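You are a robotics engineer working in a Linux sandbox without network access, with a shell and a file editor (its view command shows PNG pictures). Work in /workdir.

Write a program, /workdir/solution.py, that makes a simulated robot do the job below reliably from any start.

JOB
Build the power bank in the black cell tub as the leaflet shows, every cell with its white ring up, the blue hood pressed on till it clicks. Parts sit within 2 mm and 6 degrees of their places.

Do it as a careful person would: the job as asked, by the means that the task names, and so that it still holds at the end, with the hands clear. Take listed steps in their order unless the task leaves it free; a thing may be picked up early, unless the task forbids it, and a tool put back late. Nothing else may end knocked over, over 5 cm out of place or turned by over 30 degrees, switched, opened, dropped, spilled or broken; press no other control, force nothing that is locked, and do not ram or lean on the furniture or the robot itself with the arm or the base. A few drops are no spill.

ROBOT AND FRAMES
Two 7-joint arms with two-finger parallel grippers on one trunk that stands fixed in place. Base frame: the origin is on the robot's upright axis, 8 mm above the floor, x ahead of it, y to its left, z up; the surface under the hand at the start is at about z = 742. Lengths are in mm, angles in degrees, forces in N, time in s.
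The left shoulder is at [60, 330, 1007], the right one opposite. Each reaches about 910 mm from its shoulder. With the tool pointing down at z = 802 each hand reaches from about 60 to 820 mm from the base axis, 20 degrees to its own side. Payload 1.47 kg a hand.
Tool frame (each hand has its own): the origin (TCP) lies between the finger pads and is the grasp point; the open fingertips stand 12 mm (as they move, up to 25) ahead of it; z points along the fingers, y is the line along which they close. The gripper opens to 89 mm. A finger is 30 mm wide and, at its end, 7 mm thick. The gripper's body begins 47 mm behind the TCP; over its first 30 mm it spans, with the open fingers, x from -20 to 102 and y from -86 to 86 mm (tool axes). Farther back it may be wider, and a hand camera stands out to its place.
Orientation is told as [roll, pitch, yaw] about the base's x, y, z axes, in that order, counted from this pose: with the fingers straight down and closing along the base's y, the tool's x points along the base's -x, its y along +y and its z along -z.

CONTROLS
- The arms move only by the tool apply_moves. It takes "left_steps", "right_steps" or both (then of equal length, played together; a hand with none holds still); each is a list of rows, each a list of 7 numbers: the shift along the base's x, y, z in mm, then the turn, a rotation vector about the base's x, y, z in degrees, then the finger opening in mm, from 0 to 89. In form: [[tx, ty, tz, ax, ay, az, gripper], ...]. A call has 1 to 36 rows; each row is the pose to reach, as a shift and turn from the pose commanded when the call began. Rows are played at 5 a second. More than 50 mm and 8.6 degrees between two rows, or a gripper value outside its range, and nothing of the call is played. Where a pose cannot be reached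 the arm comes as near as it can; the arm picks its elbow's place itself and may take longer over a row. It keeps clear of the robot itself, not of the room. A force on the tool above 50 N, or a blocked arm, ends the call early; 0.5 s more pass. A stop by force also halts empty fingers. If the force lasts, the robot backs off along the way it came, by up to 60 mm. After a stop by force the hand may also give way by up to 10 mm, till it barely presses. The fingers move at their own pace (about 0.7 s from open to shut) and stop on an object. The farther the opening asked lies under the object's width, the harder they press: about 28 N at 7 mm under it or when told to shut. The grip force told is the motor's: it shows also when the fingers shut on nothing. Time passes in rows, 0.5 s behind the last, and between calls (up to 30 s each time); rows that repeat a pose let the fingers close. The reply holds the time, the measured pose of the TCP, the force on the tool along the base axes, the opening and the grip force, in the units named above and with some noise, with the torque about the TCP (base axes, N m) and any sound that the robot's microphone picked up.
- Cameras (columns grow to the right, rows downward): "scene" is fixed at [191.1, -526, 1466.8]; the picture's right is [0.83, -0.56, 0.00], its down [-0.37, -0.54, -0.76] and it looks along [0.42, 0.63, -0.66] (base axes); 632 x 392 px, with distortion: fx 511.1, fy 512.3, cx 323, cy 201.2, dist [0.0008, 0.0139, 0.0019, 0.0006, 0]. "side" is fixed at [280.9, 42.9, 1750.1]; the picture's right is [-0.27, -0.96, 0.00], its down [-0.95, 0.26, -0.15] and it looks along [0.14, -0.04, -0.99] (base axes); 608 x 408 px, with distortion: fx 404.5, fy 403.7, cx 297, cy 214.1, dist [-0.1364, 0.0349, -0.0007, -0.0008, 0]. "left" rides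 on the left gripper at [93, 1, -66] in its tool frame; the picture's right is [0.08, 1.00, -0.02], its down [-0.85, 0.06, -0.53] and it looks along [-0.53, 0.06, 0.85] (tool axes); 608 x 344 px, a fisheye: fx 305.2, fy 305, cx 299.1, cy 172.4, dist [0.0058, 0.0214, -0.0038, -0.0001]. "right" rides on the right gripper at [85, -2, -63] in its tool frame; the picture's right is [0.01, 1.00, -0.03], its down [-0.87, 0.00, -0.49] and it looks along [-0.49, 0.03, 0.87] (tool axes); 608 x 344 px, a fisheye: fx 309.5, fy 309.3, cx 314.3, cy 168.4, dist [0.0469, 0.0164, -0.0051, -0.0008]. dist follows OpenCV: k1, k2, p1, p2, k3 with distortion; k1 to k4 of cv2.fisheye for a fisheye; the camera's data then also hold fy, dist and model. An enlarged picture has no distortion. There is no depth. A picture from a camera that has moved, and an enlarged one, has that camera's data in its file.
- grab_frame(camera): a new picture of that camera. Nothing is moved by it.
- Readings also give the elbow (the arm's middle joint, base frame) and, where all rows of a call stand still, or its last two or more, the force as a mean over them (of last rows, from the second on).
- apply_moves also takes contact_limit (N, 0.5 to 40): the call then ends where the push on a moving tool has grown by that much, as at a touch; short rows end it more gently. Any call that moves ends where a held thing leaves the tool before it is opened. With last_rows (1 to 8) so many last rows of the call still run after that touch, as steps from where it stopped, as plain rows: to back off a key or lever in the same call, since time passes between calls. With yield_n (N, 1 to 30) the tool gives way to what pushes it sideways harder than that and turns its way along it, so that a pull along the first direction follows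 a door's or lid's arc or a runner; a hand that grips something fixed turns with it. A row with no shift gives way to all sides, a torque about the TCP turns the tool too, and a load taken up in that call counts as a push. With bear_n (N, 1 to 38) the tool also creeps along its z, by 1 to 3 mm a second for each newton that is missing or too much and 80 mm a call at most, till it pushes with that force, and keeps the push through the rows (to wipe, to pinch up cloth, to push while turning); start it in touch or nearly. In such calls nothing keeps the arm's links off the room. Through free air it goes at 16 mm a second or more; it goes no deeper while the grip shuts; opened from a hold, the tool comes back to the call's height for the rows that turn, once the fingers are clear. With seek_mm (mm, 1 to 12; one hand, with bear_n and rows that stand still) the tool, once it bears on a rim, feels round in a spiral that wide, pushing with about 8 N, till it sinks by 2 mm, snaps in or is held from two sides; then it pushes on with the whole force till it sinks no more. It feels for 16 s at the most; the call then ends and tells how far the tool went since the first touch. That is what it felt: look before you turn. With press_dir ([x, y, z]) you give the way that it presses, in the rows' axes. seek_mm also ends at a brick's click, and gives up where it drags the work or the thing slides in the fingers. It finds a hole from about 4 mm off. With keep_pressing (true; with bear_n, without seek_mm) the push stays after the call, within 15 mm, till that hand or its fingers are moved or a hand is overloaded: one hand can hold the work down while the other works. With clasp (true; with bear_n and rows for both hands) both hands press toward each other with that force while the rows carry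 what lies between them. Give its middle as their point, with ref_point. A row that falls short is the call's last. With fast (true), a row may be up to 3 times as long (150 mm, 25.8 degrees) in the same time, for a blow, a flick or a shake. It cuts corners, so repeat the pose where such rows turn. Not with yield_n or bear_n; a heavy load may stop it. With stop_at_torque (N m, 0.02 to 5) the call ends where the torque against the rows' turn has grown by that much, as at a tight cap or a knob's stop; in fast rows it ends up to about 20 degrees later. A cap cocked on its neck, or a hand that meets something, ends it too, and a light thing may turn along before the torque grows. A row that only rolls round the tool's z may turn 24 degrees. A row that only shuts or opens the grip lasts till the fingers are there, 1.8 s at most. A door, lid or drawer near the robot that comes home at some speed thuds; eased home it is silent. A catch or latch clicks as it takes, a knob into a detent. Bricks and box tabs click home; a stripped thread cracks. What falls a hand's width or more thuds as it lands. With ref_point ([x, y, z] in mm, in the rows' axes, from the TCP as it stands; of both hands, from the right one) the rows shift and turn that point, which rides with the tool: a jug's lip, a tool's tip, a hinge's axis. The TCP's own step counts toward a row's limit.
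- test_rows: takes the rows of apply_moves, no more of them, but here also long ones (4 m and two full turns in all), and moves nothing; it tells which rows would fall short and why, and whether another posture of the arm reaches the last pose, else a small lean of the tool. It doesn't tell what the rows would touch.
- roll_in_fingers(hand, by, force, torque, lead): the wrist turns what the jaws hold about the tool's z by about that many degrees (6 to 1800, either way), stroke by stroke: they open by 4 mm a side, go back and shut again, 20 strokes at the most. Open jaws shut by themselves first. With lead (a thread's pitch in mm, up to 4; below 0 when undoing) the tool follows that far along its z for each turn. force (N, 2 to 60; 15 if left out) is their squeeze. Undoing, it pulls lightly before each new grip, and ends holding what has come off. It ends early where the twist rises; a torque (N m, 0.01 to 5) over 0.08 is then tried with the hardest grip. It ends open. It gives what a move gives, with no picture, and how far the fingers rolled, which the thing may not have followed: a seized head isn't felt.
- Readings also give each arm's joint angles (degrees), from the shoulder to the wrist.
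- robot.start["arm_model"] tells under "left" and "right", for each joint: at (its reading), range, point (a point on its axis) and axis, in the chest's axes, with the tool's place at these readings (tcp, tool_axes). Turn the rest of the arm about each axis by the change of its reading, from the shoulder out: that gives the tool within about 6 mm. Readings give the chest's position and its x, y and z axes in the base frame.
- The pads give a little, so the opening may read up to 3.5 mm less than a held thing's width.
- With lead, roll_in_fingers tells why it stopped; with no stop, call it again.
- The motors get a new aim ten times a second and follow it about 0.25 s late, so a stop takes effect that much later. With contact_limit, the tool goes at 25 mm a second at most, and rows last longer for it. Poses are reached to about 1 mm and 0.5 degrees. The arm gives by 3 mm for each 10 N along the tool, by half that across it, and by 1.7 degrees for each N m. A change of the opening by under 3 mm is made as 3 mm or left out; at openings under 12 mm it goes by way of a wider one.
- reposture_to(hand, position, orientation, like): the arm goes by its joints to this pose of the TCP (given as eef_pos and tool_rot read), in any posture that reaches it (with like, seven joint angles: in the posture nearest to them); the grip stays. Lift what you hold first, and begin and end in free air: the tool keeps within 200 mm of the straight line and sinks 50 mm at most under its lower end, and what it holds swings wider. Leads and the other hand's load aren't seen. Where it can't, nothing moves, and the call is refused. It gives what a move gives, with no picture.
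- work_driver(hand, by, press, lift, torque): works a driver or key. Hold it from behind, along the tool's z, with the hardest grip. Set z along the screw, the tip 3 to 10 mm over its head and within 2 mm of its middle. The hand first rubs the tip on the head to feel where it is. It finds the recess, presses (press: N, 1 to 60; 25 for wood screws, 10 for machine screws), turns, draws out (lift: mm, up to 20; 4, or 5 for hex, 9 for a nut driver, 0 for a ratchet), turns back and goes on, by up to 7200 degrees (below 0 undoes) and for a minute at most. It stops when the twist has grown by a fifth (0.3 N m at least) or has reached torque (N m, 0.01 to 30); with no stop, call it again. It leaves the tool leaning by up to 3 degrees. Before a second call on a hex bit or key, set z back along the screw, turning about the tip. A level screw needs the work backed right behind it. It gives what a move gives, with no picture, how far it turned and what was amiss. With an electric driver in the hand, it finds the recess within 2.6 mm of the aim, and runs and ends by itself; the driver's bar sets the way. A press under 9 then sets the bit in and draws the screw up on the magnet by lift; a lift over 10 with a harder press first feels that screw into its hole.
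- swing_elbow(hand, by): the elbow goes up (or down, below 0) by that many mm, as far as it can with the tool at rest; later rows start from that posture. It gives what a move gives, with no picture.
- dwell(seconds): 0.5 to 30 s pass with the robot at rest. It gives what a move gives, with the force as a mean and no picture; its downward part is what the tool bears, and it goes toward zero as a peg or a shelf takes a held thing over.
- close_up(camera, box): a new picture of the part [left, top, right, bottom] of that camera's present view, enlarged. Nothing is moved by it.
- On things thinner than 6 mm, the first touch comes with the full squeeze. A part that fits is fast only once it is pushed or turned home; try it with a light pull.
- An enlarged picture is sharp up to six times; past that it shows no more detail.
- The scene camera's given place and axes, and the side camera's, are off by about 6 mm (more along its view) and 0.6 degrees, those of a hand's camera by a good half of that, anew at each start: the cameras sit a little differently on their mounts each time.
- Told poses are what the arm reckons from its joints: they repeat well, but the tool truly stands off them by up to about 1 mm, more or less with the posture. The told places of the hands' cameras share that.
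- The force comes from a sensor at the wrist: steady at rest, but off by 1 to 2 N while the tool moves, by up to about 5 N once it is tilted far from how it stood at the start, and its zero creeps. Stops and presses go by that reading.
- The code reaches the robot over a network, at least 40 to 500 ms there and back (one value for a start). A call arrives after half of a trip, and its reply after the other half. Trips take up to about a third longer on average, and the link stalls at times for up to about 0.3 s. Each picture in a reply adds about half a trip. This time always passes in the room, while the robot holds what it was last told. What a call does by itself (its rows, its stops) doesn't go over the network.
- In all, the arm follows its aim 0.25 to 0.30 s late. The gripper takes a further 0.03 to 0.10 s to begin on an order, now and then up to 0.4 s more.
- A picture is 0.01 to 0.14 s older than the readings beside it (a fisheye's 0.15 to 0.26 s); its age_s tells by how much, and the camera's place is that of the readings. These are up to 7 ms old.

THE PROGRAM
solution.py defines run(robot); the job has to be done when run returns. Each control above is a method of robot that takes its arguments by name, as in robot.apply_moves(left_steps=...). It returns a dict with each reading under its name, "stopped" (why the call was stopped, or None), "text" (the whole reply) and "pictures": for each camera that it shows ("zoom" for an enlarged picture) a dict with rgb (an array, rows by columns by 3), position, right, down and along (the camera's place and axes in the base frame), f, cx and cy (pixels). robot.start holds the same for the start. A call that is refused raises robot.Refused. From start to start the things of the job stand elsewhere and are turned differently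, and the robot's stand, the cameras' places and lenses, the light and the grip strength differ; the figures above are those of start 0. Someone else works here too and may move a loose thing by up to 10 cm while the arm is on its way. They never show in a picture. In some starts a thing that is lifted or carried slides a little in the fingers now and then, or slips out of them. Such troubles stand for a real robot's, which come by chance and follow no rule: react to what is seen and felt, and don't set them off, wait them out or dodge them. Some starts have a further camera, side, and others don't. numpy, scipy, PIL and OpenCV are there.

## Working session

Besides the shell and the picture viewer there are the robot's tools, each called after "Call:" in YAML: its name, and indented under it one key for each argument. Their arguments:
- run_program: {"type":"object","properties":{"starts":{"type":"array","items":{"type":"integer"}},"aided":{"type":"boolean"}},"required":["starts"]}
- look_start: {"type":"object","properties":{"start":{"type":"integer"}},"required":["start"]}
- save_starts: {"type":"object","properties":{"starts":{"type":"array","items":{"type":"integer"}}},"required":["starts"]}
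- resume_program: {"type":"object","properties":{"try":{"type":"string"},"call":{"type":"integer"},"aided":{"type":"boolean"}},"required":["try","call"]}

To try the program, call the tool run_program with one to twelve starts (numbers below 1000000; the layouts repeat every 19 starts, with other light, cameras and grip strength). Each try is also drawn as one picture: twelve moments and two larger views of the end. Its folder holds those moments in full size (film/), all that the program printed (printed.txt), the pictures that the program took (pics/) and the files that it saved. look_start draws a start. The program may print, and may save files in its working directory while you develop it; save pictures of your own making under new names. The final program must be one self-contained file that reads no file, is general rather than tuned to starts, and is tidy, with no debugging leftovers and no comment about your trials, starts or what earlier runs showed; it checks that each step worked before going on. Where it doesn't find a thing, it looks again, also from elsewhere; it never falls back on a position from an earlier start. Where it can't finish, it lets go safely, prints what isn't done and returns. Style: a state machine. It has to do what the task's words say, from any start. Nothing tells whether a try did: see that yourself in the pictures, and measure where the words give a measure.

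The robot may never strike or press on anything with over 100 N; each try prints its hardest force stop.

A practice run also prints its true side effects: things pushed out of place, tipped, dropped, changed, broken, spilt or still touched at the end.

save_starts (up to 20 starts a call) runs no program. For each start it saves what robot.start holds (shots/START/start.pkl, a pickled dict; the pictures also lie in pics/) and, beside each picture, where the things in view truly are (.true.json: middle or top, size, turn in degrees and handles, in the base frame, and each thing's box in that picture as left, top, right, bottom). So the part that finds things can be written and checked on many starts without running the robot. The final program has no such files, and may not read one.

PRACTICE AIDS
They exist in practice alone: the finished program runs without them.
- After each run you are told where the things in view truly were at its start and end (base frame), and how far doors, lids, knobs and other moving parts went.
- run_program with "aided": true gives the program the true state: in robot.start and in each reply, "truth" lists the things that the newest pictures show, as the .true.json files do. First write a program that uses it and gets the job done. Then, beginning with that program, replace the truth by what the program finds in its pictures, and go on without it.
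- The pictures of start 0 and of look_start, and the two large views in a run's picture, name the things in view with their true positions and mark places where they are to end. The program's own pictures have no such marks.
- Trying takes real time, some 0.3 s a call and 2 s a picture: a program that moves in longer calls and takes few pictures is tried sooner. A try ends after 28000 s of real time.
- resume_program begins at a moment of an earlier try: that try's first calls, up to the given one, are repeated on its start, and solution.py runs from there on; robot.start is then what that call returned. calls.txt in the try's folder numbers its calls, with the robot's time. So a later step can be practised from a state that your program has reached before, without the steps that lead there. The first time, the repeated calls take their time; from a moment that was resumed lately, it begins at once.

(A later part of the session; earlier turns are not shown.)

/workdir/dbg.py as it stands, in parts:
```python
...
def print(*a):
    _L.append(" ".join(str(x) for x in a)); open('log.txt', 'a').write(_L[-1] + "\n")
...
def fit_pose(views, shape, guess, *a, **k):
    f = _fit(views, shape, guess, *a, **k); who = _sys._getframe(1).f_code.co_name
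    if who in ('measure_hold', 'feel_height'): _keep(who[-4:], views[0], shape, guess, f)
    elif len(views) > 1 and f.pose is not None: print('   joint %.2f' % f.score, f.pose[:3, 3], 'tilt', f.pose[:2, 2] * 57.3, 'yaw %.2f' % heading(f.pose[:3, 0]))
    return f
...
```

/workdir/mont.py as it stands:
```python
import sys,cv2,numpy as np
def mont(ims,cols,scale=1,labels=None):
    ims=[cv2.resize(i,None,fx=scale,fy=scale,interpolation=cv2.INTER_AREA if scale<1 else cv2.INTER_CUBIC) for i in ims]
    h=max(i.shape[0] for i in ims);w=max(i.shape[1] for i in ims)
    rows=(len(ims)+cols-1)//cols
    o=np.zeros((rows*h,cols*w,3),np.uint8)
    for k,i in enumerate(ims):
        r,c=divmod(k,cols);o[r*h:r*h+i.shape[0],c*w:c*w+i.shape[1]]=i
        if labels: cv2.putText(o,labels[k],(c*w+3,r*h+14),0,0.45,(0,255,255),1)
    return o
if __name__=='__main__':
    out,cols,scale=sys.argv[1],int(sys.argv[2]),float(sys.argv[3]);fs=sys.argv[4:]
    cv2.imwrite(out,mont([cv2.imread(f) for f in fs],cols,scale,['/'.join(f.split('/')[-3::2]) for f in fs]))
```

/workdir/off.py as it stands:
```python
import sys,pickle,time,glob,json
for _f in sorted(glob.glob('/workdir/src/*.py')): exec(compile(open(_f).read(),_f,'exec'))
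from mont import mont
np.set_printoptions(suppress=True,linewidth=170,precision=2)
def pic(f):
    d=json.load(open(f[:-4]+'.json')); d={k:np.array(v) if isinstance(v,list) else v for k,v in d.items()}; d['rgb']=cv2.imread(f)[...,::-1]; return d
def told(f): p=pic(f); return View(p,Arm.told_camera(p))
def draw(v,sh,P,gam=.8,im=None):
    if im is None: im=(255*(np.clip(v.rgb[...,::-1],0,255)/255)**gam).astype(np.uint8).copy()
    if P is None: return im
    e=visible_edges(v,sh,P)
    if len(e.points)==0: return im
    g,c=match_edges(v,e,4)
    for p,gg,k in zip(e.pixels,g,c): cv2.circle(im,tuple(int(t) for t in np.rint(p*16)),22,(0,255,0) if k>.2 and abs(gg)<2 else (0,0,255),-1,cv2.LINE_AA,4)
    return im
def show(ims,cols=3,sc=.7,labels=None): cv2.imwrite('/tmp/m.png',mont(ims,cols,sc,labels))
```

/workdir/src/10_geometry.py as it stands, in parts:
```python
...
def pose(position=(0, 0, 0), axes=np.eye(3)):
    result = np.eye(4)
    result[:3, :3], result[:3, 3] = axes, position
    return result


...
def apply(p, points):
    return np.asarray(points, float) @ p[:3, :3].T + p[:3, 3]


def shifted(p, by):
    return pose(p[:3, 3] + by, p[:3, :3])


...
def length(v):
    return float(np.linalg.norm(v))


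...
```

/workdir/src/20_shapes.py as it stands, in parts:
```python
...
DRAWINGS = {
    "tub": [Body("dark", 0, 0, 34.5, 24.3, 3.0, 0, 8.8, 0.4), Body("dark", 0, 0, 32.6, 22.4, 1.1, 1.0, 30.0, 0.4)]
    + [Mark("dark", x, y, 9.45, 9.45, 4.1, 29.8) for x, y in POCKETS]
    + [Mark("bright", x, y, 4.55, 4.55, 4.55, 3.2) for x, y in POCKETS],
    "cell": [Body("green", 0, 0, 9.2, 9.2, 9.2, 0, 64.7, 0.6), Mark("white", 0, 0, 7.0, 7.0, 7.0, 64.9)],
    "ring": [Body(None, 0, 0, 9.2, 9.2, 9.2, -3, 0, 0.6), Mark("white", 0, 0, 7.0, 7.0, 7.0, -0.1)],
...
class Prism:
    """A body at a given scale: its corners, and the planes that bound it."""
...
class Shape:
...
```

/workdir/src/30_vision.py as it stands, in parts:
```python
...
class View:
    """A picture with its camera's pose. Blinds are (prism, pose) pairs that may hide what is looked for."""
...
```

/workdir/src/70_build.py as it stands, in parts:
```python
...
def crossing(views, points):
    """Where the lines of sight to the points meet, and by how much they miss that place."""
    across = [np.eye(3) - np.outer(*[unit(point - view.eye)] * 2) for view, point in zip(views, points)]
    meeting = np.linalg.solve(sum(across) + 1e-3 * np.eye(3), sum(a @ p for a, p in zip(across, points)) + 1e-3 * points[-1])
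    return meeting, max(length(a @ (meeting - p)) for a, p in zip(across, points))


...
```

View /tmp/m.png

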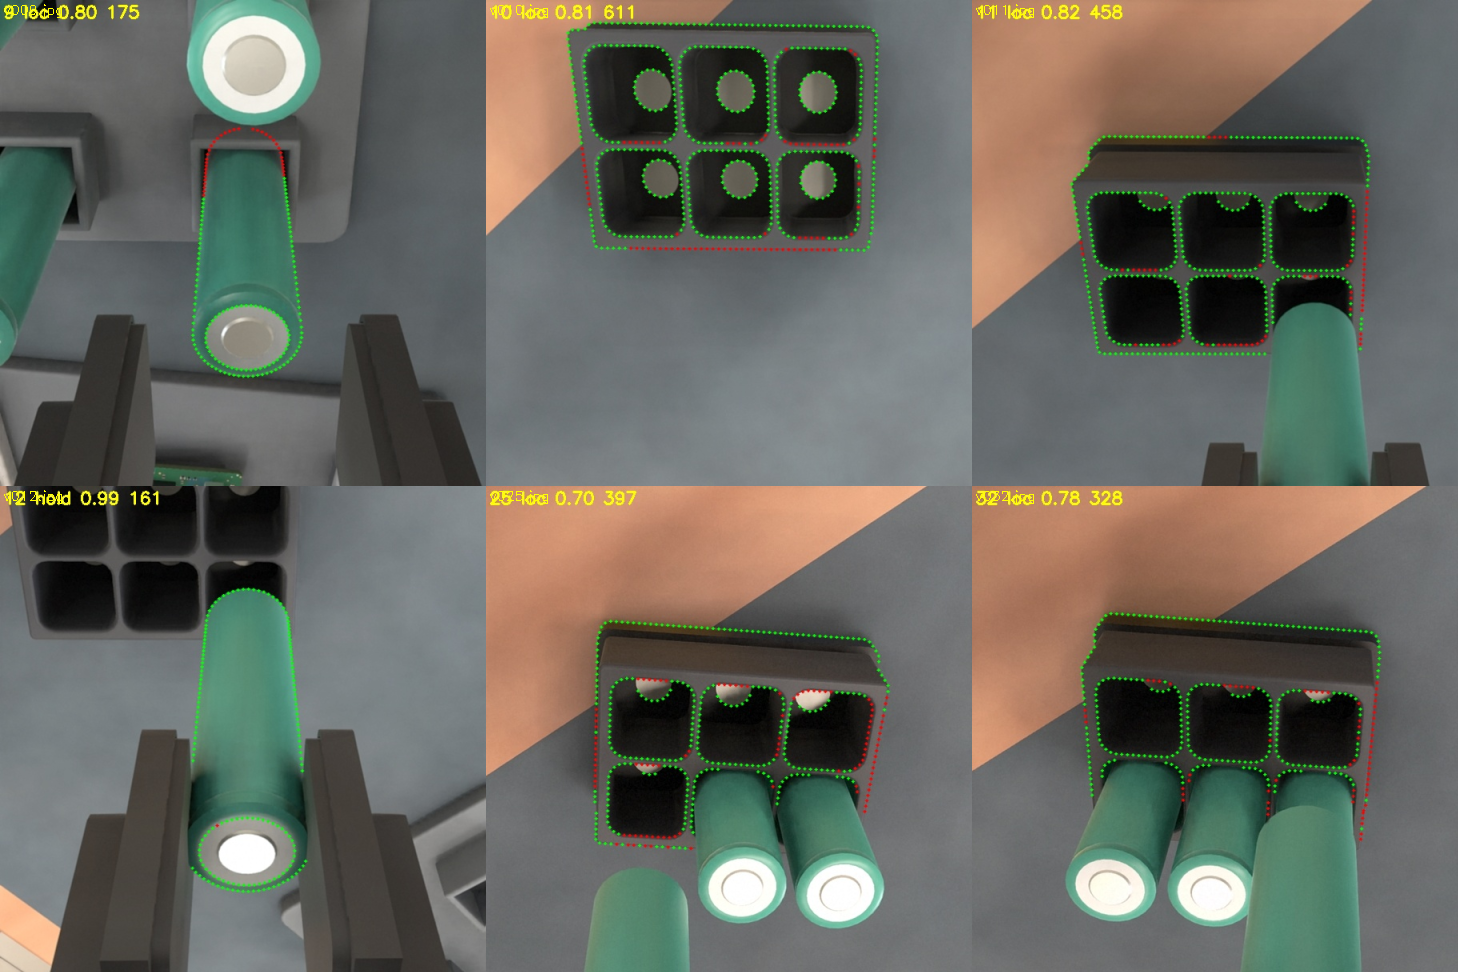

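```bash
cd /workdir && python mont.py /tmp/m.png 4 0.62 runs/013_start6/v061.jpg runs/013_start6/v062.jpg runs/013_start1/v055.jpg runs/013_start1/v061.jpg runs/013_start1/v062.jpg runs/013_start1/v068.jpg runs/013_start1/v069.jpg runs/013_start1/v076.jpg runs/013_start1/v081.jpg runs/013_start1/v086.jpg runs/013_start1/v087.jpg runs/013_start1/v089.jpg
```

```text
(no output)
```

View /tmp/m.png

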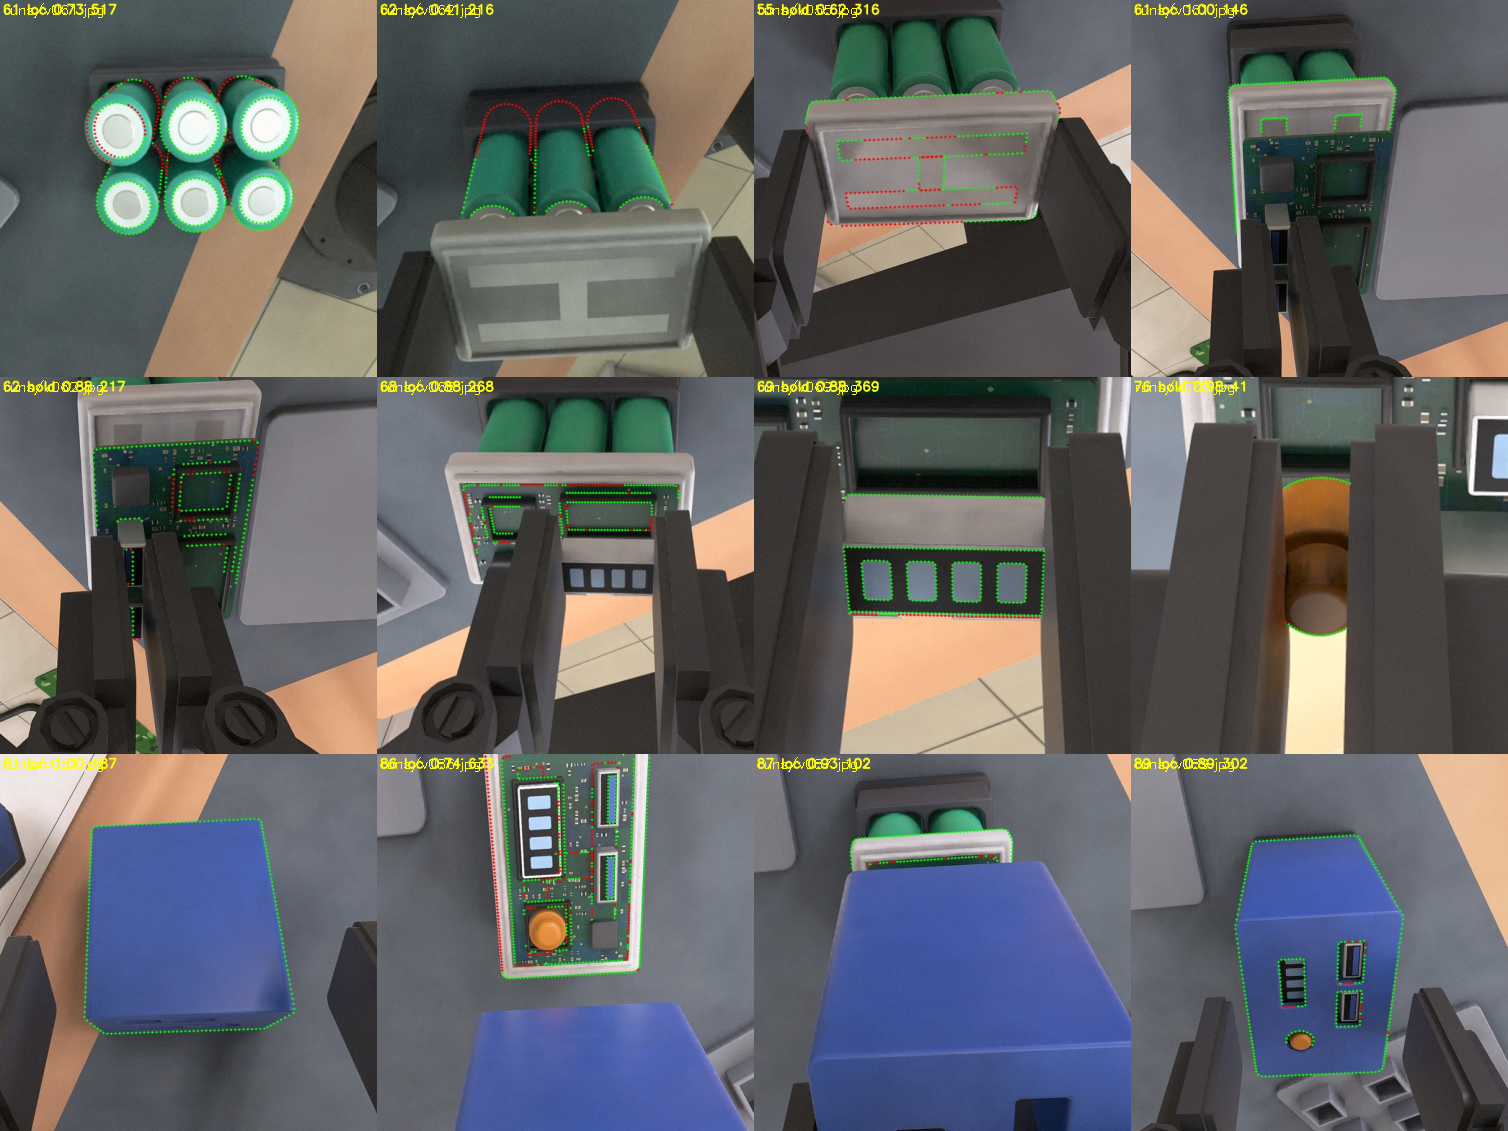

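```bash
cd /workdir && cat >> off.py <<'E'
def _prism(d): p=Prism.__new__(Prism); p.__dict__.update(d); return p
def load(run,n):
    tag,pic,cam,tool,bl,sh,guess,P=pickle.load(open(f'/workdir/runs/{run}/v{n:03d}.pkl','rb'))
    pic['rgb']=cv2.imdecode(pic['rgb'],1); v=View(pic,cam,[(_prism(p),w) for p,w in bl]); v.tool=tool
    S=Shape.__new__(Shape); S.__dict__.update(sh); S.prisms=[_prism(p) for p in S.prisms]
    return v,S,guess,P
def pairs(run):
    L=open(f'/workdir/runs/{run}/log.txt').read().splitlines(); out=[]; s=1
    for i,l in enumerate(L):
        w=l.split()
        if w and w[0]=='scale': s=float(w[1])
        if w and w[0].isupper() and 't=' in l: state,kind,arm=w[:3]
        if w and w[0]=='joint' and L[i-1].split()[0][0]=='v' and L[i-2].split()[0][0]=='v': out.append((state,kind,arm,s,int(L[i-2].split()[0][1:]),int(L[i-1].split()[0][1:])))
    return out
E
cat > a.py <<'E'
from off import *
for run in ('013_start1','013_start6'):
  for state,kind,arm,s,a,b in pairs(run):
    if state=='ALIGN' and kind not in('cell','board'): continue
    if kind=='cell' and a>30: continue
    (va,S,_,Pa),(vb,_,_,Pb)=load(run,a),load(run,b)
    k={'cell':'tub','board':'frame'}[kind] if state=='ALIGN' else kind
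    m,miss=crossing([va,vb],[apply(Pa,S.middle),apply(Pb,S.middle)])
    # scale that makes each single view's own depth agree with the stereo depth
    sh=Shape(DRAWINGS[k],s); P=shifted(Pb,m-apply(Pb,sh.middle)); o=[]
    for v in (va,vb):
        f=fit_pose([v],sh,P,(30,30,30,.1,.1,3),reaches=(1,.5,.5)); o.append(length(m-v.eye)/length(apply(f.pose,sh.middle)-v.eye))
    f=fit_pose([va,vb],sh,P,(4,4,4,3,3,3)); t=vb.tool[:3,:3].T@f.pose[:3,2]*57.3
    print(state[:3],k,arm[0],a,'miss %.2f'%miss,'z %.2f'%P[2,3],'size%',(np.array(o)-1)*100,'free tilt',t[:2],'z %.2f'%f.pose[2,3],'%.2f'%f.score)
E
python a.py; python mont.py /tmp/m.png 3 0.8 runs/013_start1/v056.jpg runs/013_start1/v057.jpg runs/013_start1/v060.jpg
```

```text
APP cell l 9 miss 0.12 z 749.01 size% [0.72 0.59] free tilt [1.8  0.18] z 749.08 0.84
ALI tub l 11 miss 0.32 z 741.78 size% [1.25 0.85] free tilt [ 1.17 -0.58] z 743.28 0.73
CHE cell l 14 miss 0.22 z 744.70 size% [1.43 1.49] free tilt [-0.5   0.78] z 745.25 0.79
APP cell l 16 miss 0.32 z 748.72 size% [0.82 0.83] free tilt [1.73 0.23] z 749.08 0.56
ALI tub l 18 miss 0.01 z 742.17 size% [0.77 0.7 ] free tilt [ 0.27 -0.57] z 743.01 0.72
CHE cell l 21 miss 0.13 z 745.00 size% [1.31 1.29] free tilt [ 0.49 -0.24] z 745.31 0.94
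APP cell l 23 miss 0.09 z 749.45 size% [0.45 0.45] free tilt [ 1.02 -0.11] z 749.58 0.82
ALI tub l 25 miss 0.17 z 743.71 size% [0.07 0.48] free tilt [0.55 0.29] z 744.31 0.71
CHE cell l 28 miss 0.01 z 744.76 size% [1.58 1.41] free tilt [-0.27  0.13] z 745.17 0.93
APP cell l 30 miss 0.13 z 748.12 size% [1.31 1.21] free tilt [1.78 0.06] z 748.67 0.79
APP frame l 51 miss 0.08 z 748.62 size% [0.89 1.3 ] free tilt [ 0.93 -0.21] z 748.86 0.90
CHE frame l 56 miss 0.22 z 804.58 size% [1.31 1.26] free tilt [ 0.26 -0.31] z 804.81 0.78
APP board l 58 miss 0.13 z 755.77 size% [0.86 0.7 ] free tilt [ 0.91 -0.7 ] z 755.88 0.94
ALI frame l 60 miss 0.09 z 804.63 size% [1.42 2.09] free tilt [2.74 0.34] z 806.40 0.92
CHE board l 63 miss 0.02 z 811.98 size% [1.74 1.5 ] free tilt [ 0.2  -2.16] z 811.69 0.82
APP gauge r 65 miss 0.12 z 757.02 size% [1.51 1.14] free tilt [0.91 0.27] z 757.11 1.00
CHE gauge r 70 miss 0.05 z 815.07 size% [1.1  1.14] free tilt [0.89 0.18] z 815.12 1.00
APP button r 72 miss 0.08 z 756.01 size% [1.58 1.24] free tilt [-0.12  0.41] z 755.96 1.00
CHE button r 77 miss 0.09 z 814.39 size% [1.99 1.62] free tilt [-2.03  0.46] z 814.31 0.98
APP hood l 80 miss 0.16 z 767.72 size% [0.93 1.21] free tilt [-28.18  -0.28] z 767.94 0.80
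APP hood l 84 miss 0.14 z 744.54 size% [0.62 1.04] free tilt [-0.53  0.18] z 745.53 0.81
CHE hood l 89 miss 0.13 z 753.65 size% [0.63 0.44] free tilt [-0.48  0.45] z 754.05 0.78
APP cell l 17 miss 0.11 z 747.38 size% [0.62 0.91] free tilt [ 1.34 -0.32] z 747.60 0.85
ALI tub l 19 miss 0.10 z 741.74 size% [0.6  0.24] free tilt [-0.24 -0.08] z 742.25 0.78
CHE cell l 22 miss 0.04 z 744.91 size% [0.18 0.44] free tilt [-0.79  0.97] z 744.90 0.99
APP cell l 24 miss 0.02 z 747.92 size% [0.43 0.24] free tilt [1.57 0.06] z 747.91 0.87
ALI tub l 26 miss 0.01 z 742.26 size% [0.08 0.05] free tilt [0.07 0.28] z 742.48 0.68
CHE cell l 29 miss 0.02 z 743.87 size% [0.97 1.06] free tilt [-0.2   0.91] z 744.08 0.96
APP frame l 59 miss 0.10 z 748.37 size% [0.39 0.53] free tilt [0.1  0.64] z 748.59 0.87
CHE frame l 71 miss 0.16 z 802.30 size% [0.6  0.56] free tilt [-0.72  0.63] z 802.24 0.82
APP board r 73 miss 0.04 z 755.17 size% [0.72 0.94] free tilt [ 0.72 -0.3 ] z 755.34 0.95
ALI frame r 75 miss 0.04 z 802.86 size% [0.33 0.65] free tilt [ 0.01 -0.74] z 802.86 0.93
CHE board r 78 miss 0.05 z 809.11 size% [0.76 0.76] free tilt [ 0.37 -1.33] z 808.88 0.88
APP gauge r 80 miss 0.02 z 755.87 size% [0.63 0.73] free tilt [0.95 0.04] z 755.94 0.99
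CHE gauge r 85 miss 0.01 z 810.93 size% [1.27 1.09] free tilt [ 1.51 -0.  ] z 811.00 1.00
APP button r 87 miss 0.02 z 754.97 size% [0.38 0.83] free tilt [0.09 0.09] z 754.96 1.00
CHE button r 92 miss 0.03 z 811.26 size% [1.12 0.22] free tilt [-0.28  0.04] z 811.40 0.84
APP hood l 95 miss 0.08 z 765.67 size% [ 0.09 -0.23] free tilt [49.64 -0.01] z 765.87 0.68
APP hood l 99 miss 0.11 z 741.71 size% [0.55 0.77] free tilt [-0.26 -0.49] z 742.15 0.79
CHE hood l 104 miss 0.08 z 750.71 size% [0.29 0.44] free tilt [-0.21  0.52] z 750.89 0.76
APP hood r 108 miss 0.14 z 748.74 size% [1.03 1.03] free tilt [-0.44 -0.13] z 750.00 0.83
```

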